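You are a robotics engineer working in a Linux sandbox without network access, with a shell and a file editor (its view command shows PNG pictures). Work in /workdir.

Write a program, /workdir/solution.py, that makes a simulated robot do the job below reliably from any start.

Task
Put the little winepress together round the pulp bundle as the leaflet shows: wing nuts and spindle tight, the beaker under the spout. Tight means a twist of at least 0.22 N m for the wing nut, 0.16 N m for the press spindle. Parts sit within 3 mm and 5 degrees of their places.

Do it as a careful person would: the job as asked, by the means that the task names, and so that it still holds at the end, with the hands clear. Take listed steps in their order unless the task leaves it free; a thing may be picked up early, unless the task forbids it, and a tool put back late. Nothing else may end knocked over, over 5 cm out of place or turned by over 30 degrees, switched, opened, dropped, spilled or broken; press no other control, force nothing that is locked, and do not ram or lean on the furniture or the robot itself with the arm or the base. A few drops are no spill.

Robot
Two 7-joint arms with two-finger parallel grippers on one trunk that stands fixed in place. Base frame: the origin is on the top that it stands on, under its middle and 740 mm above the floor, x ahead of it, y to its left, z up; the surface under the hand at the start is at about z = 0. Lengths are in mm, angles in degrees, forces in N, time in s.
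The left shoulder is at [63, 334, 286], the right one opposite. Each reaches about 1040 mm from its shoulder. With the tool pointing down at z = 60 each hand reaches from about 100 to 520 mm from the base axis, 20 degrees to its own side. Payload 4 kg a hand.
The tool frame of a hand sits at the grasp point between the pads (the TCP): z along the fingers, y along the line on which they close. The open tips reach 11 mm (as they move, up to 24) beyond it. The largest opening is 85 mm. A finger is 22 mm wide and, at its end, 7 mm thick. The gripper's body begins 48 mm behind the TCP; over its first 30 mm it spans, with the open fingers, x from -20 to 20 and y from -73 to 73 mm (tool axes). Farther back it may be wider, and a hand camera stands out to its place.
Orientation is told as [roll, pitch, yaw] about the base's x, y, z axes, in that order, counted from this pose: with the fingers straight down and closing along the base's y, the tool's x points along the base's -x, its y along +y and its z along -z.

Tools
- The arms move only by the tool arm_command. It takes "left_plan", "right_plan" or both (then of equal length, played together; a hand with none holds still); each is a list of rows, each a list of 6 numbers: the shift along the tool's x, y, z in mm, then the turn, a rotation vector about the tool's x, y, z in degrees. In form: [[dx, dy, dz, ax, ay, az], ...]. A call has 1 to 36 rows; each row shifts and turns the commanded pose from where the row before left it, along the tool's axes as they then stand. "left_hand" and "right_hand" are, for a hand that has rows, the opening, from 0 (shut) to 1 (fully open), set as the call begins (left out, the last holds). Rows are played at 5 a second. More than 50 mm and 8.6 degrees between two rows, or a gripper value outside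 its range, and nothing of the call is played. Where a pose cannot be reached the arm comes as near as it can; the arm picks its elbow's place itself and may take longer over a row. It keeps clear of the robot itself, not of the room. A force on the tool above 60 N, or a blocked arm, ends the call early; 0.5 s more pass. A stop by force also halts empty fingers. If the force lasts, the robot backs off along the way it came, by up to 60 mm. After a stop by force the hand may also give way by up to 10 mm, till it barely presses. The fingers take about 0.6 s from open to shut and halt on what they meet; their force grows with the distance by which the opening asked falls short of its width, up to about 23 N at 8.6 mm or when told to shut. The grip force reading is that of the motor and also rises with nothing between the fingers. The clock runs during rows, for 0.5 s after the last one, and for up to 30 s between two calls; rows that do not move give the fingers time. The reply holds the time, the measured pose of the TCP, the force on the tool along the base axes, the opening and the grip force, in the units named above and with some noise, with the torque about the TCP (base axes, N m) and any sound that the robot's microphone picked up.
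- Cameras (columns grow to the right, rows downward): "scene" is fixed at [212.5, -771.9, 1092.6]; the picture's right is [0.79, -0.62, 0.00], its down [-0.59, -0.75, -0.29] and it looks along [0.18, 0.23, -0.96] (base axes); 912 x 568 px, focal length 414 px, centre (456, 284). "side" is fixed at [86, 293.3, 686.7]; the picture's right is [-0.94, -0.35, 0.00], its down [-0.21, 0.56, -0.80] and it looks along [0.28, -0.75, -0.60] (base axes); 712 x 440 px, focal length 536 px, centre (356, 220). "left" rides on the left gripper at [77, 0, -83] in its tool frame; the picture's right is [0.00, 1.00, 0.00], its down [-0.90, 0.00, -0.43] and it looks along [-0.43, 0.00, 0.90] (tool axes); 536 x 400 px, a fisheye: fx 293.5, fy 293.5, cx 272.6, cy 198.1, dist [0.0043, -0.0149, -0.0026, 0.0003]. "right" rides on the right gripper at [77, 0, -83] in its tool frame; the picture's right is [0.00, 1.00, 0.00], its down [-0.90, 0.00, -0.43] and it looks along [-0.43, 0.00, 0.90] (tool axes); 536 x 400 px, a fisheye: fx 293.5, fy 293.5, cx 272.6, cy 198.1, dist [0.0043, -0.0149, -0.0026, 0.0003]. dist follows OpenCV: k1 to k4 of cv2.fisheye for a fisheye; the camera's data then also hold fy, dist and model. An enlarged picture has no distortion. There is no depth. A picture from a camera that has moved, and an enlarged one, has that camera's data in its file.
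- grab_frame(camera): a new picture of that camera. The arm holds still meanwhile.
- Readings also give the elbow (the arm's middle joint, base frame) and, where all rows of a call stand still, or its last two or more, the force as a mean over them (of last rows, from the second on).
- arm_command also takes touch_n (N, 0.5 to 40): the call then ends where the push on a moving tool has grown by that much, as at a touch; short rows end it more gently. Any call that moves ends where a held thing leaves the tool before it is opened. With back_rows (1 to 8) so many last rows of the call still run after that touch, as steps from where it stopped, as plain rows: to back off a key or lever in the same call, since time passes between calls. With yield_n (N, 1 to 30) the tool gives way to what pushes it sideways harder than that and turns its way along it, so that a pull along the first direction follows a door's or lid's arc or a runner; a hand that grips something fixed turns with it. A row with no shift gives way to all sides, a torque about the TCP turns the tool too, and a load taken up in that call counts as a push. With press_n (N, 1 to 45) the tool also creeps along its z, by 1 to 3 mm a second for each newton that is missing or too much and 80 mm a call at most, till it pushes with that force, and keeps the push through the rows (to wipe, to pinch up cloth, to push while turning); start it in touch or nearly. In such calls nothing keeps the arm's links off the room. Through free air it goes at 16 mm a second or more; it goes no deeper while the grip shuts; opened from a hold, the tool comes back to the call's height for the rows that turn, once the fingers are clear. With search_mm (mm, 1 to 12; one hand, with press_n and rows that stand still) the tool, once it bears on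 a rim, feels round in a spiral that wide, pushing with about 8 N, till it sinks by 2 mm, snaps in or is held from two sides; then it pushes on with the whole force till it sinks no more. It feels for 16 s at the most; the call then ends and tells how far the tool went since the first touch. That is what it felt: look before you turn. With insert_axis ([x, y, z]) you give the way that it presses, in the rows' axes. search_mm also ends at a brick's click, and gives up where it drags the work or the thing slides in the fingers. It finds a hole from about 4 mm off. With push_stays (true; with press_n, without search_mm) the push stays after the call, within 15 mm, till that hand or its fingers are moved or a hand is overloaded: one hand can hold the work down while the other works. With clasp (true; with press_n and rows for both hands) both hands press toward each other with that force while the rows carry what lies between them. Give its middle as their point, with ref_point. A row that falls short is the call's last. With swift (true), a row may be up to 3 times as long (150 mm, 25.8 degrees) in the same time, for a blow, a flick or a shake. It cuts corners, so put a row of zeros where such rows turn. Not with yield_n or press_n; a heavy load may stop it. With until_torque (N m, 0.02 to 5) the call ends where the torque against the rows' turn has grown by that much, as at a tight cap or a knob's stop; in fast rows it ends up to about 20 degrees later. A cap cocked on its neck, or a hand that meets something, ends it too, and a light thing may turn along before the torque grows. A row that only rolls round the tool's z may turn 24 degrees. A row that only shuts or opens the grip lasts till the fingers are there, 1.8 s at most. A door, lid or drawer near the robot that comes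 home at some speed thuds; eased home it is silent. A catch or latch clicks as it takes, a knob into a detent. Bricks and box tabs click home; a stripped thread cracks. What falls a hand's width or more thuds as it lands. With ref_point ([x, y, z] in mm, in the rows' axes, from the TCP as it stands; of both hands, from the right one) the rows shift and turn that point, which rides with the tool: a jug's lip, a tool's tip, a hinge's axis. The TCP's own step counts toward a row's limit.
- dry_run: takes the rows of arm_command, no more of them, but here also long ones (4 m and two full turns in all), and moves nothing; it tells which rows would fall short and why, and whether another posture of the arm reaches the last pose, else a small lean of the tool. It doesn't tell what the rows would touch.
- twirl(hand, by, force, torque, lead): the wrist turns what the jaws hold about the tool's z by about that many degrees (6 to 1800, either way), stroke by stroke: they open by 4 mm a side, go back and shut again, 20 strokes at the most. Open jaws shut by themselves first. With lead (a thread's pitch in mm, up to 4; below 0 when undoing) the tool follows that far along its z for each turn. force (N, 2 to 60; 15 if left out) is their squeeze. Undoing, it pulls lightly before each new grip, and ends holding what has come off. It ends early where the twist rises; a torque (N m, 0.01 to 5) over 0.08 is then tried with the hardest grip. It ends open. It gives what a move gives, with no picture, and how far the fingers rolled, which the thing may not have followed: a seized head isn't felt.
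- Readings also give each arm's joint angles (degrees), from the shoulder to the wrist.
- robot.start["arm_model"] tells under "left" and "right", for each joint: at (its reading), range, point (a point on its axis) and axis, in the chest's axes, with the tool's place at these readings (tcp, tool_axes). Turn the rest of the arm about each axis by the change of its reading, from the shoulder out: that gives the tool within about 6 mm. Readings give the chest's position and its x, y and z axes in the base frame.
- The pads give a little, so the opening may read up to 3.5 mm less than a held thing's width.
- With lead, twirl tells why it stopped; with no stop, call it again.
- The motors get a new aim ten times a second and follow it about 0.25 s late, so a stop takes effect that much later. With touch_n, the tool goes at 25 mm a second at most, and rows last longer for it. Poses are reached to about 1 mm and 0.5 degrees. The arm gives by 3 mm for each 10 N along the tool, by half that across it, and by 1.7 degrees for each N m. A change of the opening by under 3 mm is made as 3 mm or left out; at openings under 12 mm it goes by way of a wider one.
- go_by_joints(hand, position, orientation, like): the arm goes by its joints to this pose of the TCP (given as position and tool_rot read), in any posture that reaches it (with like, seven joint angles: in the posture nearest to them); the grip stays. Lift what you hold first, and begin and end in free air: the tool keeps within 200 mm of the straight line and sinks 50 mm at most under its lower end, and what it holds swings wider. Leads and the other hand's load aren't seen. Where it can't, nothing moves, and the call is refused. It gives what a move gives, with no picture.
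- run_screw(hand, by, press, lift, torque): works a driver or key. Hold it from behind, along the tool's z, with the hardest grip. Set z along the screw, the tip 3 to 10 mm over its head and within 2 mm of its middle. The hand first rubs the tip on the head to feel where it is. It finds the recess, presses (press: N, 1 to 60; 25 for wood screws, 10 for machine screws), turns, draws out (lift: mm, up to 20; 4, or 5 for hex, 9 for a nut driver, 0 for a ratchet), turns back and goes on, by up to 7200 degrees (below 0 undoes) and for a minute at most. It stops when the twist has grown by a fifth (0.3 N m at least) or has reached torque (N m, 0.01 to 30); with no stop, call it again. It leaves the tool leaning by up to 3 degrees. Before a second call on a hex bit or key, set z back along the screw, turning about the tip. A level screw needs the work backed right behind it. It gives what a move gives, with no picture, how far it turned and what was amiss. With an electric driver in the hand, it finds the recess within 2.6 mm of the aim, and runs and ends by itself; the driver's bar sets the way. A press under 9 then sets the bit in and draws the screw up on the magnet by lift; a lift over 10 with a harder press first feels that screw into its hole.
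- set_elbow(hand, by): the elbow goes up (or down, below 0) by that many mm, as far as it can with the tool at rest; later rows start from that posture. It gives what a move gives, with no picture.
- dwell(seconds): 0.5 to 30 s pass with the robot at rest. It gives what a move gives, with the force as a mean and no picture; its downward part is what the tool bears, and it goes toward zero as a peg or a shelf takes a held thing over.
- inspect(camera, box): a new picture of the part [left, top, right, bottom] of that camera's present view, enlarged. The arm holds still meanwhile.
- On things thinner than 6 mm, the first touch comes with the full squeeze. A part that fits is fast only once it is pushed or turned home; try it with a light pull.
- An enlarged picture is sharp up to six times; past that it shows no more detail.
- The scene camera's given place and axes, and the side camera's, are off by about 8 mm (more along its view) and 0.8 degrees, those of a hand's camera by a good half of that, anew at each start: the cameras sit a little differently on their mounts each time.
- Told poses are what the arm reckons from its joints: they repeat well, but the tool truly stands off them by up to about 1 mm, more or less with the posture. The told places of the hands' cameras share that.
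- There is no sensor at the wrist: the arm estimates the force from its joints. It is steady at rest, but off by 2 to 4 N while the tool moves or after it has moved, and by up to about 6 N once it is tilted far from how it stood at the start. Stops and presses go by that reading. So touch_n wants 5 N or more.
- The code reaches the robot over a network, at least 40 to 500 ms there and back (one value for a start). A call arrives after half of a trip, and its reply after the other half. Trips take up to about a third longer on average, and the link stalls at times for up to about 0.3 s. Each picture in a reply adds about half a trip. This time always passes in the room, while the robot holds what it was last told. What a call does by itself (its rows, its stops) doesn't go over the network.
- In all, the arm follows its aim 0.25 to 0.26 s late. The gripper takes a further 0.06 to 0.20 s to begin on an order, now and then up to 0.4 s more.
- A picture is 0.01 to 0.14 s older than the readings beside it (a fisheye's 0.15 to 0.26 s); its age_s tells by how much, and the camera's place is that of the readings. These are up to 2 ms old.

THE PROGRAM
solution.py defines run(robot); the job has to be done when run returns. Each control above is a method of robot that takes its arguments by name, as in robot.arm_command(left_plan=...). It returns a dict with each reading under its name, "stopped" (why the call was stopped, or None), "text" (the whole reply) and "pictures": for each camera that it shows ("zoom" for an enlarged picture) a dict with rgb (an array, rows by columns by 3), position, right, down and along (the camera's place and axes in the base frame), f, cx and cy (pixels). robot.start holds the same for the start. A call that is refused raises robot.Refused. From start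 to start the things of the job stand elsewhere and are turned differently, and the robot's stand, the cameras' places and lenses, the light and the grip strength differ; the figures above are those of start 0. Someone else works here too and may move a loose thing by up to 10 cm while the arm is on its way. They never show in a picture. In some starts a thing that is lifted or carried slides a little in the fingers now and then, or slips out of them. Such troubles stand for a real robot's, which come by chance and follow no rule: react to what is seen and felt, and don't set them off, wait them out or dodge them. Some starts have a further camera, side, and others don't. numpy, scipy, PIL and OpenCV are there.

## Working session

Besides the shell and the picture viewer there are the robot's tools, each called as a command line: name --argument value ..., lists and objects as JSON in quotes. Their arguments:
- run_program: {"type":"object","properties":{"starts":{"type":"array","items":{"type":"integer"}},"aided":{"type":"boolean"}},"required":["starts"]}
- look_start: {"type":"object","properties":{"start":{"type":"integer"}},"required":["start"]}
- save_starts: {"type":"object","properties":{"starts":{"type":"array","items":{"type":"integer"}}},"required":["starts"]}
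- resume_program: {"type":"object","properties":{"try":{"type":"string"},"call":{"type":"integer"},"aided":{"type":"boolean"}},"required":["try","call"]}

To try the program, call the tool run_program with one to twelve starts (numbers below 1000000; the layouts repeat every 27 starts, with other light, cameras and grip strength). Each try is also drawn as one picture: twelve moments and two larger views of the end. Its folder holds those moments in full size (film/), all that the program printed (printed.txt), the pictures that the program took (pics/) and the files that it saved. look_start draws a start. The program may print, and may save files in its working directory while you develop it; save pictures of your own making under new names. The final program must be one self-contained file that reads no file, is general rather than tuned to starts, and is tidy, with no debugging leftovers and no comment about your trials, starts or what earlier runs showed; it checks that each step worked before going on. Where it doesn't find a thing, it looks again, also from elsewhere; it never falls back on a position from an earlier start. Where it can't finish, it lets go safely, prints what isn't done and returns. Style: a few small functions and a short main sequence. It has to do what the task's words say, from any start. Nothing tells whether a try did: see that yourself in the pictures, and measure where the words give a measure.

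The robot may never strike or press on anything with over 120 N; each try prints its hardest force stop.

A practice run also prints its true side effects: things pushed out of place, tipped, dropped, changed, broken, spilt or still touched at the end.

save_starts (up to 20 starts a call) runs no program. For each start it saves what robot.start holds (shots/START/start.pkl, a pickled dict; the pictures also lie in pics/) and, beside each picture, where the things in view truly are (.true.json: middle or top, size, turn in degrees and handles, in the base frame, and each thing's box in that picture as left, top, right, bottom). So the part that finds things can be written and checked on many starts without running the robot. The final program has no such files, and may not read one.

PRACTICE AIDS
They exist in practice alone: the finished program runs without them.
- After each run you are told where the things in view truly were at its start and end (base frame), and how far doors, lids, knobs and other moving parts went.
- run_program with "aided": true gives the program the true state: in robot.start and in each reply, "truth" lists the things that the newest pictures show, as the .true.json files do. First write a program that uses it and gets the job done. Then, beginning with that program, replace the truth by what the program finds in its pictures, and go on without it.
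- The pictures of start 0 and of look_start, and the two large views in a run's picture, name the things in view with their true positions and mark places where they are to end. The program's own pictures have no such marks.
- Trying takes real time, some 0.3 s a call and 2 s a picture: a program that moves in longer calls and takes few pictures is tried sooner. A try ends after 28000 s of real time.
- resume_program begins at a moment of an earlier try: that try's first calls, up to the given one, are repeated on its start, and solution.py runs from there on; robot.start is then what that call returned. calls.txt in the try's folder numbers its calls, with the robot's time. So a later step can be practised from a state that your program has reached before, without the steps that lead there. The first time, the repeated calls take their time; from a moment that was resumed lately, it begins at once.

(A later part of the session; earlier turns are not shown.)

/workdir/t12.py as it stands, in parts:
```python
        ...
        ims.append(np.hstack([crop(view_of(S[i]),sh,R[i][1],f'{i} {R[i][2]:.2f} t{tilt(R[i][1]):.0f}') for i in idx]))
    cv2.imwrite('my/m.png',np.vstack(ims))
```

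```bash
cd /workdir && python3 an.py 033 2>&1 | cut -c1-260 | head -120
```

```text
033_start67 
  bundle0@105: L0.26 L0.28 H0.29 H0.25 put-0.5 L0.25 off [0.4 -0.8 0. ] 1.1 0.2
  hoop0@441: L0.6 L0.6 H0.56 H0.5 put-3.7 L0.53 off [2. -0.1 0. ] 0.4 0.3 NUDGE L0.51 off [1.5 -2. 0. ] 0.4 0.4 L0.5 off [-0.5 -0.2 0. ] 1.1 0.2 L0.53 off [-0.1 0.8 0. ] 0.6 0.4
  follower0@487: L0.57 L0.58 H0.51 H0.51 put0.2 L0.5 off [1.5 -0.9 0. ] 0.6 0.1 NUDGE L0.41 off [1.4 -1.3 0. ] 0.6 0.1 L0.4 off [0.2 -0.5 0. ] 0.5 0.2 L0.51 off [0.4 -0.3 0. ] 0.5 0.2
  beam0@523: L0.68 L0.68 H0.69 H0.61 put29.8 FEEL(it sank and bears agai) put-0.4 L0.62 off [-0.1 1. 0. ] -0.3 0.6
  nut0@622: stop L0.48 L0.51 H0.5 H0.48 put-1.7 stop L0.43 L0.44 H0.46 H0.52 put-0.7 L0.5 L0.5 H0.5 H0.47 put3.2 FEEL(it sank and bears agai) put-1.4 L0.49 off [-0.8 1.9 0. ] 0.8 0.7
  nut1@689: stop L0.44 L0.48 H0.47 H0.51 put-3.2 L0.5 L0.5 H0.49 H0.43 put3.9 FEEL(it sank and bears agai) put-1.1 L0.44 off [0.4 1.9 0. ] -0.8 0.3
  spindle0@1032: stop L0.34 L0.36 H0.33 H0.38 put-0.3 L0.33 L0.34 H0.34 H0.36 P0.28[3.2, 1.7, -0.2] put0.5 L0.41 off [-0.4 1.8 0.8] 1.9 0.4
  END: L0.39 str12 pr0.79 L0.52 P0.41[-4.2, -3.2, 0.6] off [2.1 -4.4 0. ] 0.9 1.7 L0.42 str0 pr0.99 L0.48 off [2.1 -3.8 0. ] 0.8 1.7 L0.4 str0 pr0.85 L0.49 off [2.1 -4.2 0. ] 0.6 1.4 <UP the spindle does not come tight@1202>
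033_start68 END: <UP the rack is not to be seen@85>
033_start69 
  bundle0@137: L0.34 L0.34 H0.28 H0.24 put-0.5 L0.29 off [0.5 2. 0. ] -0.6 0.8 NUDGE L0.28 off [0.1 2.7 0. ] 1.9 0.7 L0.29 off [-0.2 0.5 0. ] 2.2 1.2 L0.27 off [0.5 0.5 0. ] 0.8 0.3
  stave7@503: L0.55 L0.63 H0.49 H0.49 put20.0 FEEL() put16.5 FEEL() put14.1 H0.43 put11.7 L0.34 off [2.2 -0.8 0. ] -1.1 0.5
  hoop0@603: L0.56 L0.55 H0.55 H0.55 put-0.8 L0.56 off [2.3 3.2 0. ] 0.1 0.2 NUDGE L0.56 off [2.2 2.9 0. ] 0.3 0.3 L0.57 off [0.4 0.7 0. ] 0.4 0.4 L0.54 off [-0.1 0.6 0. ] 0.1 0.4
  follower0@660: L0.64 L0.64 H0.56 H0.55 put-0.4 L0.55 off [4.1 -0.7 0. ] 0.1 0.0 NUDGE L0.48 off [4.5 -0.3 0. ] -0.1 0.1 L0.45 off [-0.2 0.4 0. ] -0.1 0.1 L0.51 off [-0.2 0.4 0. ] -0.0 0.1
  beam0@701: L0.69 L0.7 H0.7 H0.65 put28.9 FEEL(it sank and bears agai) put-1.3 L0.64 off [0.8 -0.2 0. ] -1.2 0.3
  nut0@782: stop L0.44 L0.47 H0.48 H0.52 put-1.3 L0.56 L0.54 H0.56 H0.52 put3.7 FEEL(it sank and bears agai) put-1.5 L0.47 off [-0.8 0.5 0. ] 0.2 0.5
  nut1@862: stop L0.48 L0.49 H0.49 H0.45 put-0.5 L0.53 L0.56 H0.52 H0.52 put3.7 FEEL(it sank and bears agai) put-1.0 L0.48 off [1.2 -0.4 0. ] -1.0 1.1
  spindle0@1217: L0.42 L0.42 H0.44 H0.45 P0.44[3.8, -2.1, 0.4] put2.0 L0.48 off [1.3 1.2 0. ] 0.8 0.4
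  tightspindle0@1380: L0.45 str12 pr0.89 L0.52 P0.49[-3.3, 2.2, -0.4] off [-1.3 -3. 0. ] 1.1 1.3
  beaker0@1438: L0.5 L0.51 H0.48 H0.49 put1.0 L0.5 off [1.7 -2.8 0. ] 1.0 0.2 NUDGE L0.48 off [1.7 -3. 0. ] 0.4 0.5 L0.49 off [0.7 0.8 0.1] 1.5 0.5 L0.5 off [-0.4 -0.3 0.1] 1.6 0.5 L0.53 off [-1.1 -0.5 0. ] 1.3 0.2
033_start70 
  bundle0@114: L0.31 L0.32 H0.26 H0.23 put0.4 L0.25 off [-1.2 0.1 0. ] -0.2 0.9
  hoop0@469: L0.51 L0.52 H0.47 H0.52 put-6.9 L0.52 off [0.3 -0.1 0. ] -0.4 0.2
  nut0@698: stop L0.45 L0.5 {left the tool; the commanded pose is now the measu} H0.13 [-4.3 -1.4 -15.8 0.9 0.2 0.1] <the nut is not held as it should be@562> SEARCH found[564 -364 8 88 21 95] stop L0.51 L0.52 H0.41 H0.42 put-2.7 stop L0.36 L0.34 H0.39 H0.33 p
  nut1@844: stop L0.48 L0.49 H0.46 H0.46 [-0.0 -0.3 -0.7 -0.1 -4.1 8.2] put-1.2 stop L0.4 L0.41 H0.17 [-3.6 0.1 -6.8 1.2 1.2 -1.2] <the nut is not held as it should be@751> H0.22 [1.1 2.0 9.4 -2.2 7.7 3.5] put8.3 stop L0.1 SEARCH found[482 80 -1 0 1 60] L0.51 
  beaker0@1407: L0.41 L0.1 SEARCH found[178 -413 0 0 0 0] L0.43 L0.44 H0.28 H0.35 put0.4 L0.42 off [-0.6 -0.8 0. ] -0.2 0.5
033_start71 
  bundle0@135: L0.29 L0.29 H0.29 H0.29 put0.3 L0.3 off [-1.7 -3.9 0. ] 1.2 1.1 NUDGE L0.3 off [-1.3 -4. 0. ] 0.3 0.4 L0.3 off [0.6 0.8 0. ] 0.2 0.9 L0.29 off [-0.2 0.7 0. ] 1.3 1.0
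  hoop0@625: L0.59 L0.57 H0.4 H0.48 put-4.4 L0.53 off [-0.7 -3.1 0. ] 0.3 0.1 NUDGE L0.53 off [-3.6 -3.1 0. ] 0.5 0.2 L0.51 off [-0.6 -0.8 0. ] 0.9 0.4 L0.52 off [-0.6 0.2 0. ] 0.8 0.4 L0.54 off [-1.2 -2.4 0. ] 0.3 0.1 NUDGE L0.52 off [-3.3 -2.3 0. ] 0.6 0.1 L
  nut0@809: stop L0.47 L0.49 H0.56 <the arm has no way there@723> H0.54 put0.0 stop L0.48 L0.48 H0.55 H0.55 put-0.5 L0.54 L0.54 H0.51 H0.46 put3.4 FEEL(it sank and bears agai) put-1.2 L0.52 off [0.1 0.2 0. ] 0.3 0.6
  nut1@929: stop L0.48 L0.53 H0.48 <the arm has no way there@836> H0.51 put0.4 stop L0.42 L0.49 H0.49 H0.48 put-2.0 L0.58 L0.57 H0.48 H0.44 put2.7 FEEL(it sank and bears agai) put-1.9 L0.49 off [0.9 -0.3 0. ] -0.6 1.2
  spindle0@1319: stop L0.27 L0.35 <the fingers missed the spindle@1285> L0.37 L0.36 H0.42 H0.37 put3.2 L0.44 off [-0.7 -1.2 0. ] -0.1 0.6
  beaker0@1535: L0.46 L0.45 H0.3 H0.4 put0.0 L0.46 off [1.5 -1.2 0. ] 0.8 0.2 NUDGE L0.37 off [3. -0.6 0.2] 0.6 2.2 L0.35 off [-0.7 0.6 0.2] 0.7 2.1 L0.48 off [-1.6 -0.7 0. ] 1.5 0.4
033_start72 
  bundle0@99: L0.29 L0.28 H0.3 H0.26 put-0.8 L0.24 off [0.9 -0.8 0. ] 1.4 2.0
  hoop0@435: L0.6 L0.6 H0.57 H0.49 put-6.9 L0.54 off [-0.1 -0.1 0. ] 0.5 0.2
  beam0@502: L0.7 L0.69 H0.65 H0.61 put27.6 FEEL(it sank and bears agai) put-1.3 L0.61 off [-1.2 -0. 0. ] -0.4 0.5
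  nut0@568: stop L0.49 L0.48 H0.47 H0.5 put-0.9 L0.55 L0.53 H0.49 H0.45 put3.8 FEEL(it sank and bears agai) put-1.0 L0.46 off [0.5 -0.5 0. ] 0.2 0.3
  nut1@629: stop L0.47 L0.49 H0.5 H0.54 put-1.6 L0.53 L0.54 H0.5 H0.45 put2.9 FEEL(it sank and bears agai) put-1.8 L0.46 off [-0.7 0.3 0. ] 0.5 0.2
  END: L0.45 L0.47 H0.43 {left the tool; the commanded pose is now the measu} <stopped in row 9 (right hand): the held thing left the tool;@1136> SEARCH found[117 -514 22 85 0 39] stop L0.15 SEARCH found[117 -515 22 85 0 40] stop L0.13 SEARCH found[117 -514 22
033_start73 
  bundle0@110: L0.23 L0.24 H0.24 H0.22 put0.4 L0.24 off [-0.5 -0.1 0. ] 0.2 0.5
  END: L0.57 L0.57 H0.62 {heard: thud } <stopped in row 17 (right hand): the held thing left the tool@170> SEARCH found[392 -355 16 -70 89 -77] stop SEARCH found[391 -355 16 -60 89 -68] <the stave lies where it cannot be gripped@311> stop SEARCH found[394 -357
033_start86 
  bundle0@112: L0.3 L0.29 H0.26 H0.24 put-0.2 L0.29 off [0. 0.6 0. ] 1.1 1.2
  stave7@416: L0.46 L0.45 H0.57 H0.48 P0.36[-1.4, 2.3, 0.1] put2.6 L0.44 off [-0. -0.5 0. ] -0.4 0.4
  stave8@452: L0.59 L0.62 H0.67 H0.52 P0.39[0.0, -2.6, -0.0] put-0.0 L0.47 off [0.3 0.2 0. ] -0.4 0.4
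  hoop0@485: L0.54 L0.55 H0.55 H0.53 put-6.9 L0.54 off [0.2 1. 0. ] 0.4 0.4
  beam0@561: L0.71 L0.72 H0.67 H0.64 put15.2 FEEL(it sank and bears agai) put-1.3 L0.64 off [0.1 1.6 0. ] -0.8 0.5
  nut0@726: stop L0.53 L0.54 H0.47 H0.52 put-1.8 stop L0.49 L0.48 H0.5 {heard: thud } <stopped in row 8 (right hand): the held thing left the tool;@620> SEARCH found[732 -739 -1 0 0 101] stop L0.55 L0.57 H0.52 H0.53 put-3.4 L0.51 L0.54 H0.5 H0.52 P0.39[0.2, -2
  nut1@893: stop L0.52 L0.53 H0.49 H0.49 put-2.4 stop L0.41 L0.46 {left the tool; the commanded pose is now the measu} <the fingers missed the nut@780> stop L0.16 SEARCH found[160 -969 10 94 -25 156] stop L0.41 L0.48 H0.45 H0.51 put-1.0 L0.51 L0.53 H0.53 H0.47
  tightnut1@1257: L0.51 str1 pr0.01 str9 pr-0.16 str12 pr0.5 L0.43 P0.41[0.5, 2.0, -0.1] off [-0.6 0.9 0. ] -1.8 1.2
  spindle0@1327: L0.25 L0.25 H0.34 [-1.4 0.1 4.5 -0.9 -6.4 1.3] H0.35 put0.6 L0.36 off [-17.9 -3. -0.8] -13.0 18.3 <the spindle sits badly@1294> L0.35 L0.43 H0.41 [2.8 -0.2 -1.8 -4.4 -13.3 -2.8] H0.46 P0.36[-4.8, -5.4, -0.8] put1.4 L0.44 off [0.3 1.3 0. ] 1.2 
  beaker0@1510: L0.48 L0.49 H0.39 H0.47 P0.41[-2.9, 0.7, -0.1] put0.7 L0.5 off [1.6 -0.1 0. ] 0.6 0.7
033_start88 
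  bundle0@120: L0.25 L0.27 H0.26 H0.24 put-0.1 L0.21 off [-0.8 -2.5 0. ] 0.6 1.2 NUDGE L0.25 off [-0.6 -2.2 0. ] 0.3 1.1 L0.24 off [-0.3 -0.4 0. ] 0.9 1.3 L0.23 off [0.2 -0.4 0. ] 0.8 0.8
  hoop0@486: L0.5 L0.5 H0.45 H0.49 [-1.6 0.5 -1.0 9.0 0.3 -1.8] put-7.0 L0.5 off [-1.7 -2.1 0. ] -0.1 0.2 NUDGE L0.49 off [-2.4 -2.8 0. ] 0.3 0.1 L0.49 off [-0.8 0. 0. ] 0.4 0.1 L0.5 off [-0.7 -0.1 0. ] -0.1 0.2
  follower0@536: L0.55 L0.56 H0.44 H0.42 put0.1 L0.5 off [2.3 0.3 0. ] -0.4 0.1 NUDGE L0.37 off [2.5 0.3 0. ] -0.3 0.3 L0.37 off [-0.5 -0.3 -0. ] -0.2 0.5 L0.48 off [-0.4 -0.3 0. ] -0.5 0.1
  beam0@573: L0.66 L0.64 H0.62 H0.58 put29.2 FEEL(it sank and bears agai) put-0.7 L0.58 off [-0.2 -0.3 0. ] -0.8 0.2
  nut0@647: stop L0.45 L0.45 H0.45 H0.47 put-0.6 L0.48 L0.48 H0.44 H0.43 put4.7 FEEL() put-6.3 L0.4 off [-0.2 0.6 0. ] -0.2 0.6
  nut1@747: stop L0.48 L0.5 H0.44 H0.45 put-1.3 stop L0.37 L0.37 H0.39 H0.37 put0.2 L0.51 L0.47 H0.44 H0.45 P0.38[0.1, -2.3, -0.2] put-0.2 L0.47 off [0.5 0.3 0. ] -1.5 0.5
  beaker0@1287: L0.44 L0.44 H0.33 H0.38 put1.1 L0.47 off [3.4 -1.5 0. ] 0.5 0.1 NUDGE L0.39 off [3.8 1.2 0. ] 0.5 1.1 L0.4 off [0.5 0.1 0.1] 0.6 1.2 L0.47 off [-0. -1. 0.] 0.6 0.4
033_start89 
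  bundle0@134: L0.31 L0.31 H0.32 H0.33 put-0.4 L0.34 off [-0.9 3.1 0. ] -0.1 0.4 NUDGE L0.32 off [-0.3 2.5 0. ] 0.1 0.8 L0.34 off [0.2 0.5 0. ] 0.1 0.9 L0.34 off [-0.3 1. 0. ] 0.2 0.3
  hoop0@524: L0.63 L0.64 H0.56 [-1.7 -0.1 0.6 -6.0 0.2 0.0] H0.61 put-7.9 L0.64 off [0.1 1.7 0. ] -0.2 0.1 NUDGE L0.59 off [-0.9 1.8 0. ] 0.2 0.0 L0.59 off [-0.6 0.5 0. ] 0.4 0.2 L0.63 off [-0.5 -0.2 0. ] -0.1 0.1
  follower0@578: L0.63 L0.63 H0.59 H0.59 put-0.9 L0.55 off [1.7 -0.2 0. ] -0.1 0.2 NUDGE L0.44 off [2. 0.3 0. ] -0.3 0.4 L0.42 off [0.4 -0. 0. ] -0.3 0.3 L0.54 off [0.2 -0. 0. ] -0.2 0.2
  nut1@780: stop L0.54 L0.54 H0.53 H0.54 put1.1 L0.07 SEARCH found[521 -619 -1 0 0 166] L0.57 L0.56 H0.52 H0.49 put-0.3 L0.51 off [1. 0.2 0. ] -0.6 0.7
  spindle0@1207: L0.38 L0.36 H0.38 H0.37 [-0.7 -0.2 1.7 -0.2 -3.6 -0.4] P0.47[-3.6, 0.2, 0.2] put0.4 L0.49 off [0.4 1.9 0. ] 0.1 3.2
  END: L0.44 str7 pr-0.05 str12 pr0.41 L0.5 P0.5[4.1, -1.1, -0.3] off [-0.2 -5.2 -0. ] 0.7 1.8 L0.48 str0 pr0.74 L0.48 off [-0.2 -4.9 -0. ] 0.8 1.3 L0.46 str0 pr0.59 L0.49 off [-0.2 -5. 0. ] 0.6 1.5 <UP the spindle does not come tight@1419>
033_start92 
  bundle0@110: L0.27 L0.28 H0.26 H0.23 put-0.6 L0.23 off [-0.1 1.3 0. ] -1.0 0.8
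  stave8@440: L0.56 L0.56 H0.56 H0.49 P0.31[-0.7, 2.5, 0.3] put1.6 L0.44 off [-0.5 -0.9 0. ] -0.8 0.5
  hoop0@474: L0.58 L0.57 H0.55 [-1.6 0.1 -0.1 4.2 0.2 -0.0] H0.51 put-7.1 L0.54 off [0.7 0.7 0. ] -0.4 0.1
  beam0@544: L0.65 L0.66 H0.66 H0.59 put27.7 FEEL(it sank and bears agai) put-1.5 L0.56 off [0. 1. 0.] -0.8 0.5
  nut1@684: stop L0.45 L0.47 H0.43 H0.43 put-1.8 L0.48 L0.51 H0.5 H0.46 put5.0 FEEL(it sank and bears agai) put-5.1 L0.43 off [1.5 -0.3 0. ] -1.7 0.4
  spindle0@1007: L0.36 L0.37 H0.35 H0.37 P0.4[-0.4, 2.9, -0.1] put0.7 L0.35 off [-0.1 1. 0.1] 0.5 0.4
033_start93 
  bundle0@115: L0.3 L0.29 H0.27 H0.25 put0.2 L0.29 off [-0.3 -2.6 0. ] 0.5 0.2 NUDGE L0.27 off [-0.7 -3.8 0. ] -0.2 0.8 L0.26 off [-0.3 -0.1 0. ] 0.1 1.2 L0.28 off [-0.4 0.3 0. ] 0.1 0.7
  stave4@310: L0.56 L0.56 H0.53 H0.52 put15.0 FEEL() put-0.7 L0.45 off [-1. -1.6 0. ] 0.3 1.8
  hoop0@486: L0.59 L0.57 H0.57 H0.49 put-7.1 L0.53 off [1. -1.2 0. ] -0.2 0.1
  follower0@536: L0.61 L0.6 H0.53 H0.53 put0.2 L0.52 off [0.8 -1.9 -0. ] -0.4 0.1 NUDGE L0.44 off [0.5 -3.1 0. ] -0.6 0.1 L0.42 off [0.2 0.3 -0. ] -0.6 0.2 L0.5 off [-0. 0.2 -0. ] -0.4 0.2
  beam0@573: L0.69 L0.69 H0.64 H0.61 put29.0 FEEL(it sank and bears agai) put-1.0 L0.61 off [0.4 -0.4 0. ] -0.9 0.4
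  nut0@641: stop L0.49 L0.49 H0.52 H0.55 put-2.8 L0.52 L0.53 H0.51 H0.53 put3.5 FEEL(it sank and bears agai) put-0.8 L0.46 off [0. -0.1 0. ] -0.4 0.5
  nut1@741: stop L0.52 L0.53 H0.46 H0.47 put-2.6 stop L0.4 L0.48 H0.48 H0.45 put-0.8 L0.49 L0.51 H0.49 H0.47 put4.5 FEEL(it sank and bears agai) put-0.1 L0.47 off [0.2 0.4 0. ] -1.0 1.1
  beaker0@1269: L0.45 L0.45 H0.31 H0.44 P0.35[-2.4, -0.1, 0.7] put1.0 L0.51 off [-0.1 0.2 -0. ] 0.7 0.4
```

```bash
cd /workdir && ./seg.sh 033_start67 1015 1045 200; ./seg.sh 033_start67 1165 1185 200; cat seg.sh; cat src/30_vision.py
```

```text
 t 1022.8 36 [432.8 -383.1 275. -1. -66.1 -59.3] err [0.1 0.1 -0.1 0.3 0.1 0.1] F [0.2, 2.6, -0.1] Tz -0.35 w 57.4  
hold spindle 0.36 moved [0.2 0.1 -0.2 -0.3 -0.6 -0.2] fit167
press 0.28 moved [3.2 1.7 2.4 0. 0. -0.2] fit168
 t 1025.0 2 [434.9 -386.7 277.2 -0.5 -65.6 -59.7] err [0.5 0.2 0.2 0. 0. 0. ] F [-0.6, 3.0, 0.0] Tz -0.22 w 57.4  
 t 1028.0 7 {'touch_n': 8} [434. -385.1 233.1 0.2 -65.5 -60.3] err [-4.2 0.2 -3.9 -0.1 0.1 0.3] F [-1.7, 5.6, -2.2] Tz -0.32 w 57.0  stopped in row 7 : the force on the tool changed by as much as was 
put short by [0.3 0.2 -1.8 -0.4 0.1 0.2] 0.5
 t 1029.4 1 {'right_hand': 0.82} [433.9 -385.2 233. 0.2 -65.6 -60.3] err [0.9 0.1 -1.7 -0.1 0. 0.3] F [0.0, 2.2, 0.4] Tz -0.37 w 70.7  
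 t 1031.0 5 [434.8 -386.5 290. 0.3 -65.5 -60.4] err [-1.6 0.2 -1. -0.1 0.1 0.3] F [1.8, 2.9, 0.3] Tz -0.74 w 70.7  
 t 1032.0 1 {'right_hand': 1.0} [434.9 -386.4 289.9 -1.2 -65.8 -59. ] err [-1.5 0.3 -1. 0.1 -0.2 -0.2] F [0.6, 2.9, -0.3] Tz -0.55 w 84.7  
locate spindle 0.41 [441. -396.5 170.7 -0.3 -0.3 32. ] moved [0.6 2.4 0.3 -0.3 -0.1 2.3] fit169
press 0.29 moved [1.9 1.1 -1.6 0. 0. -0.3] fit170
offset spindle [-0.4 1.8 0.8] 1.9 0.4
STATE spindle0 t 1032.0
 t 1037.3 16 {'right_hand': 1.0} [441.2 -397. 283.9 0. 0.2 -148. ] err [-0.2 0.5 -1.8 0. 0.2 0. ] F [0.6, 1.9, -1.1] Tz -0.28 w 84.7  
locate spindle 0.39 [440.8 -398.3 170.4 -2. 0.1 33.9] moved [-1.1 -1.4 -0.3 -1.7 0.3 1.8] fit171
 t 1038.8 3 {'right_hand': (0.81)} [441.3 -397.8 281.4 -0.2 -0.3 -146.4] err [0.5 0.3 -1.1 0.2 -0.1 0.3] F [0.3, 1.9, -0.8] Tz -0.27 w 69.9  
 t 1041.6 6 {'touch_n': 10} [440.1 -397.8 226.8 -0.3 -0.3 -146.4] err [-0.5 -0.3 -1.5 0.3 -0.1 0.3] F [0.4, 0.9, -0.2] Tz -0.07 w 69.9  
 t 1043.0 1 {'right_hand': 0.0} [439.5 -395.4 227.1 -0.3 -0.4 -146.3] err [0.3 -2.7 -1.8 0.3 -0.2 0.2] F [-2.2, 5.0, 0.6] Tz -0.11 w 21.5  


 t 1167.1 26 {'until_torque': 0.35} [439.7 -395.3 226.3 0. -0.1 -161.9] err [0. -0.5 -1.9 0.1 0. -117.7] F [0.0, 2.2, -0.2] Tz -0.24 w 21.5  stopped in row 10 : the torque grew by the amount asked; 
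stroke 12 180 -0.24 True
 t 1168.1 2 [439.7 -395.3 226.3 0.1 -0.1 -163.8] err [0. 0. -0. -0.1 0. -1.6] F [0.9, 1.4, -0.2] Tz 0.6 w 21.8  
prove 0.79 21.8
 t 1169.2 1 {'right_hand': (0.81)} [439.6 -395.3 226.2 0. -0.1 -165.2] err [-0.1 -0. 0.1 0. -0. -0.2] F [1.1, 1.6, -0.3] Tz -0.14 w 69.6  
 t 1170.8 5 [439.6 -395.3 282. 0. -0. -165.3] err [-0.1 -0. -0.7 0. 0.1 -0.1] F [-0.1, 1.8, -0.3] Tz -0.22 w 69.6  
 t 1171.8 1 {'right_hand': 1.0} [439.7 -395.1 281.7 0. -0. -165.3] err [0.1 -0.2 -0.4 0. 0.1 -0.1] F [-0.1, 1.9, -0.2] Tz -0.21 w 85.1  
locate spindle 0.52 [441.2 -396.9 159.6 -1.4 -1. 34.4] moved [-0.2 -0.4 1.3 -1.5 -0.9 -6.8] fit172
press 0.41 moved [-4.2 -3.2 0.4 0. 0. 0.6] fit173
offset spindle [2.1 -4.4 0. ] 0.9 1.7
 t 1175.0 5 {'right_hand': 1.0} [440.9 -396.6 282.1 0. 0.1 -145.1] err [-0. -0.5 -0. -0. 0.1 -0.5] F [1.3, 1.4, -0.8] Tz -0.08 w 85.1  
locate spindle 0.42 [441.2 -395.8 160.5 -0.3 -0.7 34.8] moved [0.6 0.9 0.9 1.1 0.3 0.3] fit174
 t 1176.4 3 {'right_hand': (0.81)} [440.9 -396.7 282.3 0.1 0.1 -145.2] err [-0.8 0.1 -0.2 -0.1 0.2 -0.5] F [1.2, 1.4, -0.7] Tz -0.07 w 69.2  
 t 1179.2 6 {'touch_n': 10} [440.9 -395.9 227.2 0.1 0.1 -145.2] err [-0.4 -0.6 -0.1 -0.1 0.2 -0.5] F [-0.1, 1.9, 0.2] Tz 0.03 w 69.2  
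 t 1180.4 1 {'right_hand': 0.0} [440. -394.9 227.1 -0.2 0.1 -145.3] err [-0.5 -1.9 -0. 0.2 0.2 -0.4] F [-2.2, 2.8, 1.4] Tz 0.11 w 21.8  
 t 1181.7 12 {'until_torque': 0.35} [441. -394.4 226.8 0. -0.1 -166.2] err [-1.6 0.8 -0.4 0. -0. -113.6] F [3.0, 3.1, -1.1] Tz 0.44 w 23.3  stopped in row 4 : the torque grew by the amount asked; 
stroke 0 134 0.44 True
 t 1182.7 2 [440.6 -394.6 226.8 0. 0. -168.6] err [-0.4 0.1 0. 0. 0.1 -1.1] F [0.9, 2.5, -1.0] Tz 1.02 w 24.4  
prove 0.99 24.4
 t 1183.9 1 {'right_hand': (0.81)} [440.7 -395. 227. 0. -0. -170.7] err [-0.4 0.5 -0.2 0. 0.1 1. ] F [0.3, 1.9, -1.2] Tz -0.13 w 69.6  

#!/bin/bash
# seg.sh run t0 t1 : log between sim times
awk -v a=$2 -v b=$3 '$1=="t"{t=$2} t>=a&&t<=b' runs/$1/log.txt | sed 's/ \+/ /g; s/\[ /[/g; s/J \[[^]]*\]//; s/np.float64//; s/the commanded pose.*//; s/(right hand)//; s/\(\.[0-9][0-9]\)[0-9]*/\1/g' | grep -v "candidate\|travel" | awk '/-> fit/{printf " %s",$2; next} {printf "\n%s",$0}' | cut -c1-${4:-220}; echo


# ---------------------------------------------------------------- pictures

def camera_pose(picture):
    T = np.eye(4)
    T[:3] = np.column_stack([picture[key] for key in ('right', 'down', 'along', 'position')])
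    return T


def to_pixels(lens, points):
    """Where points given in the camera's axes show in its picture."""
    xy, depth = points[..., :2], points[..., 2:]
    if lens.get('model') == 'fisheye':
        r = np.hypot(xy[..., :1], xy[..., 1:]) + 1e-9
        angle = np.minimum(np.arctan2(r, depth), 1.3)
        xy = xy / r * angle * np.polyval([*lens['dist'][::-1], 1], angle ** 2)
    else:
        xy = xy / np.maximum(depth, 1)
    return xy * (lens['f'], lens.get('fy', lens['f'])) + (lens['cx'], lens['cy'])


def sample(image, pixels):
    flat = pixels.reshape(-1, pixels.shape[-2], 2).astype(np.float32)
    values = cv2.remap(image, flat, None, cv2.INTER_LINEAR, borderMode=cv2.BORDER_REPLICATE)
    return values.reshape(pixels.shape[:-1] + image.shape[2:])


def blurred(image, sigma):
    return cv2.GaussianBlur(image, (0, 0), sigma)


def edge_field(image):
    """For each pixel the doubled direction across its edge: a vector of length 1 on a clear one."""
    gx, gy = (cv2.Sobel(blurred(image, 0.7), -1, *d) for d in ((1, 0), (0, 1)))
    energy = (gx ** 2 + gy ** 2).sum(2)
    scale = cv2.dilate(energy, np.ones((3, 3))) + 0.02 + 4 * np.median(energy)
    return np.dstack([(gx ** 2 - gy ** 2).sum(2), (2 * gx * gy).sum(2)]) / scale[..., None]


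def doubled(normals):
    x, y = normals.T
    return np.column_stack([x * x - y * y, 2 * x * y])


class View:
    """A picture of the hand camera."""

    mount = np.eye(4)  # the camera on the tool, as told
    error = np.eye(4)  # how it truly stands off that

    def __init__(self, picture, width, load=()):
        self.lens, self.told = picture, camera_pose(picture)
        self.tool = self.told @ inv(View.mount)
        self.riders = [(gripper(round(width)), self.tool, 1)] + [(shape, self.tool @ X, 3) for shape, X in load]
        self.image = np.log(picture['rgb'].astype(np.float32) + 25)
        self.field = edge_field(self.image)

    @property
    def camera(self):
        return self.told @ View.error

    def pixels(self, X, points):
        return to_pixels(self.lens, placed(inv(self.camera) @ X, points))

    def shows(self, points, things=()):
        """Which points are in the picture, and hidden neither by the gripper nor by things."""
        uv, eye = self.pixels(np.eye(4), points), self.camera[:3, 3]
        free = ((uv > 4) & (uv < np.array(self.image.shape[1::-1]) - 5)).all(1)
        for shape, X, grown in self.riders + [(*thing, -0.4) for thing in things]:
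            free[free] = ~shape.hides(placed(inv(X), points[free]), placed(inv(X), eye[None])[0], grown)
        return free

    def edges(self, shape, X, others):
        """The edge points of a shape at X that show, and the normals of the edges in the picture."""
        points, ways = shape.outline((inv(X) @ self.camera)[:3, 3])
        shown = self.shows(placed(X, points), [(shape, X), *others])
        points, ways = points[shown], ways[shown]
        along = self.pixels(X, points + 0.1 * ways) - self.pixels(X, points)
        return points, along[:, ::-1] * (1, -1) / (norm(along, axis=1, keepdims=True) + 1e-9)

    def offsets(self, uv, normals, reach):
        """How far along their normals the nearest edges lie from uv, and how much each is worth."""
        t = np.arange(-reach - 1.5, reach + 1.6, 0.5)
        at = uv[:, None] + t[:, None] * normals[:, None]
        profile = sum(sample(self.image, at + s * normals[:, None, ::-1] * (1, -1)) for s in (-1.5, 0, 1.5)) / 3
        slope = norm(profile[:, 4:] - profile[:, :-4], axis=2)
        left, mid, right, t = slope[:, :-2], slope[:, 1:-1], slope[:, 2:], t[3:-3]
        peaks = np.where((mid >= left) & (mid > right), mid, 0)
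        best = np.arange(len(uv)), (np.sqrt(peaks) * np.exp(-(t / reach) ** 2)).argmax(1)
        offset = t[best[1]] + 0.25 * ((left - right) / np.minimum(left - 2 * mid + right, -1e-6))[best].clip(-1, 1)
        return offset, peaks[best] ** 2 / (peaks[best] ** 2 + 0.004) / (1 + (3 * offset / reach) ** 2)


def agreement(views, edges, poses, blur=0.7):
    """How well edge points, carried to each of the poses, lie on like edges of the pictures."""
    total = sum((sample(blurred(view.field, blur), view.pixels(poses, points)) * doubled(normals)).sum((-1, -2))
                for view, (points, normals) in zip(views, edges) if len(points))
    return total / max(30, sum(len(points) for points, _ in edges)) + np.zeros(poses.shape[:-2])


def match(shape, X, views, others):
    return float(agreement(views, [view.edges(shape, X, others) for view in views], X))


def clearest(views, points, others):
    """The three views that show the points best."""
    return sorted(views, key=lambda view: norm(view.camera[:3, 3] - points.mean(0)) / 500
                  - view.shows(points, others).mean())[:3]


def refine(shape, views, others, place, d, spread):
    """Gauss-Newton steps that draw the edges of a shape at place(d) onto those in the pictures."""
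    for reach in (4, 3, 2, 2):
        matrix, vector = np.diag(spread ** -2.0), -d / spread ** 2
        poses = place(d + np.vstack([np.zeros(6), 0.05 * np.eye(6)]))
        for view in views:
            points, normals = view.edges(shape, poses[0], others)
            if len(points):
                uv = view.pixels(poses, points)
                offset, weight = view.offsets(uv[0], normals, reach)
                slopes = ((uv[1:] - uv[0]) * normals).sum(2) / 0.05
                matrix += slopes * weight @ slopes.T
                vector += slopes * weight @ offset
        d = d + np.linalg.solve(matrix, vector)
    return d


def fit(shape, X, views, spread, others=(), pivot=None):
    """The pose near X where a shape matches the pictures best, and how well it does (0 to 1).

    spread tells how far off X may be, along and about the axes of pivot (or its own).
    """
    pivot, spread = X if pivot is None else pivot, np.maximum(spread, 0.01)
    random = np.random.default_rng(0)

    def place(d):
        return pivot @ step(d) @ inv(pivot) @ X

    best = np.zeros((1, 6))
    for share in (1, 0.45, 0.2, 0.1):
        edges = [view.edges(shape, place(best[0]), others) for view in views]
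        every = sum(len(points) for points, _ in edges) // 200 + 1
        edges = [(points[::every], normals[::every]) for points, normals in edges]
        view, points = max(zip(views, (points for points, _ in edges)), key=lambda pair: len(pair[1]))
        if len(points) < 4:
            return X, 0
        noise = random.normal(size=(1200, 6)) * spread * share
        scatter = view.pixels(place(best[0] + noise[:50]), points).std(0).mean()
        tries = np.vstack([best, np.resize(best, noise.shape) + noise])
        scores = agreement(views, edges, place(tries), np.clip(scatter / 5, 0.8, 5))
        best = tries[np.argsort(-scores * (1 - 0.008 * ((tries / spread) ** 2).sum(1)))[:30]]
    X = place(refine(shape, views, others, place, best[0], spread))
    return X, match(shape, X, views, others)


def narrowest(fits, good):
    """Of ever wider fits the first that is good; a wider one counts only if it matches clearly better."""
    best = next(fits)
    while best[1] < good and (wider := next(fits, None)):
        best = wider if wider[1] > 1.2 * best[1] else best
    return best


def calibrate(views, press, close_up, fingers):
    """Find how the camera truly sits, from views of the press and one of the fingers; returns the press's pose."""
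    def sighting(shape, X, view, spread):
        X, quality = fit(shape, X, [view], spread)
        log('calibration fit', round(quality, 2), gap(view.tool, X) if shape is fingers else ''); keep(view, shape, X, ())  #dev
        points = view.edges(shape, X, ())[0]
        return [(view, points, view.pixels(X, points))] * (quality > 0.4)

    def misfit(d):
        View.error = step(d[:6])
        errors = [view.pixels(view.tool if view is close_up else press @ step(d[6:]), points) - uv
                  for view, points, uv in seen]
        return np.concatenate([error.ravel() / 8 for error in errors] + [d / (5, 5, 5, .6, .6, .6, 10, 10, .3, .1, .1, 5)])

    press = pose(*press[:2, 3], 0, bearing(press[:3, 0]))
    seen = sum((sighting(PRESS, press, view, (6, 6, 5, 0.7, 0.7, 2)) for view in views), [])
    if len(seen) < 3:
        raise Failed('the pictures do not show the base clearly')
    d = least_squares(misfit, np.zeros(12), loss='soft_l1').x
    log('calibrated', d.round(2).tolist(), round(abs(misfit(d)[:-12]).mean() * 8, 2))  #dev
    close_up.riders = []
    seen += sighting(fingers, close_up.tool, close_up, (0.7, 1, 0.7, 0, 0, 0))
    d = least_squares(misfit, d, loss='soft_l1').x
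    log('calibrated', d.round(2).tolist(), round(abs(misfit(d)[:-12]).mean() * 8, 2))  #dev
    View.error = step(d[:6])
    return press @ step(d[6:])
```

```bash
cd /workdir && cat > mont.py <<'EOF'
import sys, cv2, numpy as np
# mont.py W cols file...
w, cols = int(sys.argv[1]), int(sys.argv[2]); ims = []
for f in sys.argv[3:]:
    im = cv2.imread(f); s = w / max(im.shape[:2]); im = cv2.resize(im, None, fx=s, fy=s, interpolation=cv2.INTER_AREA if s < 1 else cv2.INTER_CUBIC)
    c = np.zeros((w, w, 3), np.uint8); c[:im.shape[0], :im.shape[1]] = im[:w, :w]; cv2.putText(c, f[-22:], (4, 14), 0, 0.45, (255, 255, 0), 1); ims.append(c)
while len(ims) % cols: ims.append(np.zeros_like(ims[0]))
cv2.imwrite('my/m.png', np.vstack([np.hstack(ims[i:i + cols]) for i in range(0, len(ims), cols)]))
EOF
python3 mont.py 640 2 runs/033_start67/fit168.jpg runs/033_start67/fit170.jpg runs/033_start67/fit172.jpg runs/033_start67/fit173.jpg
```

```text
(no output)
```

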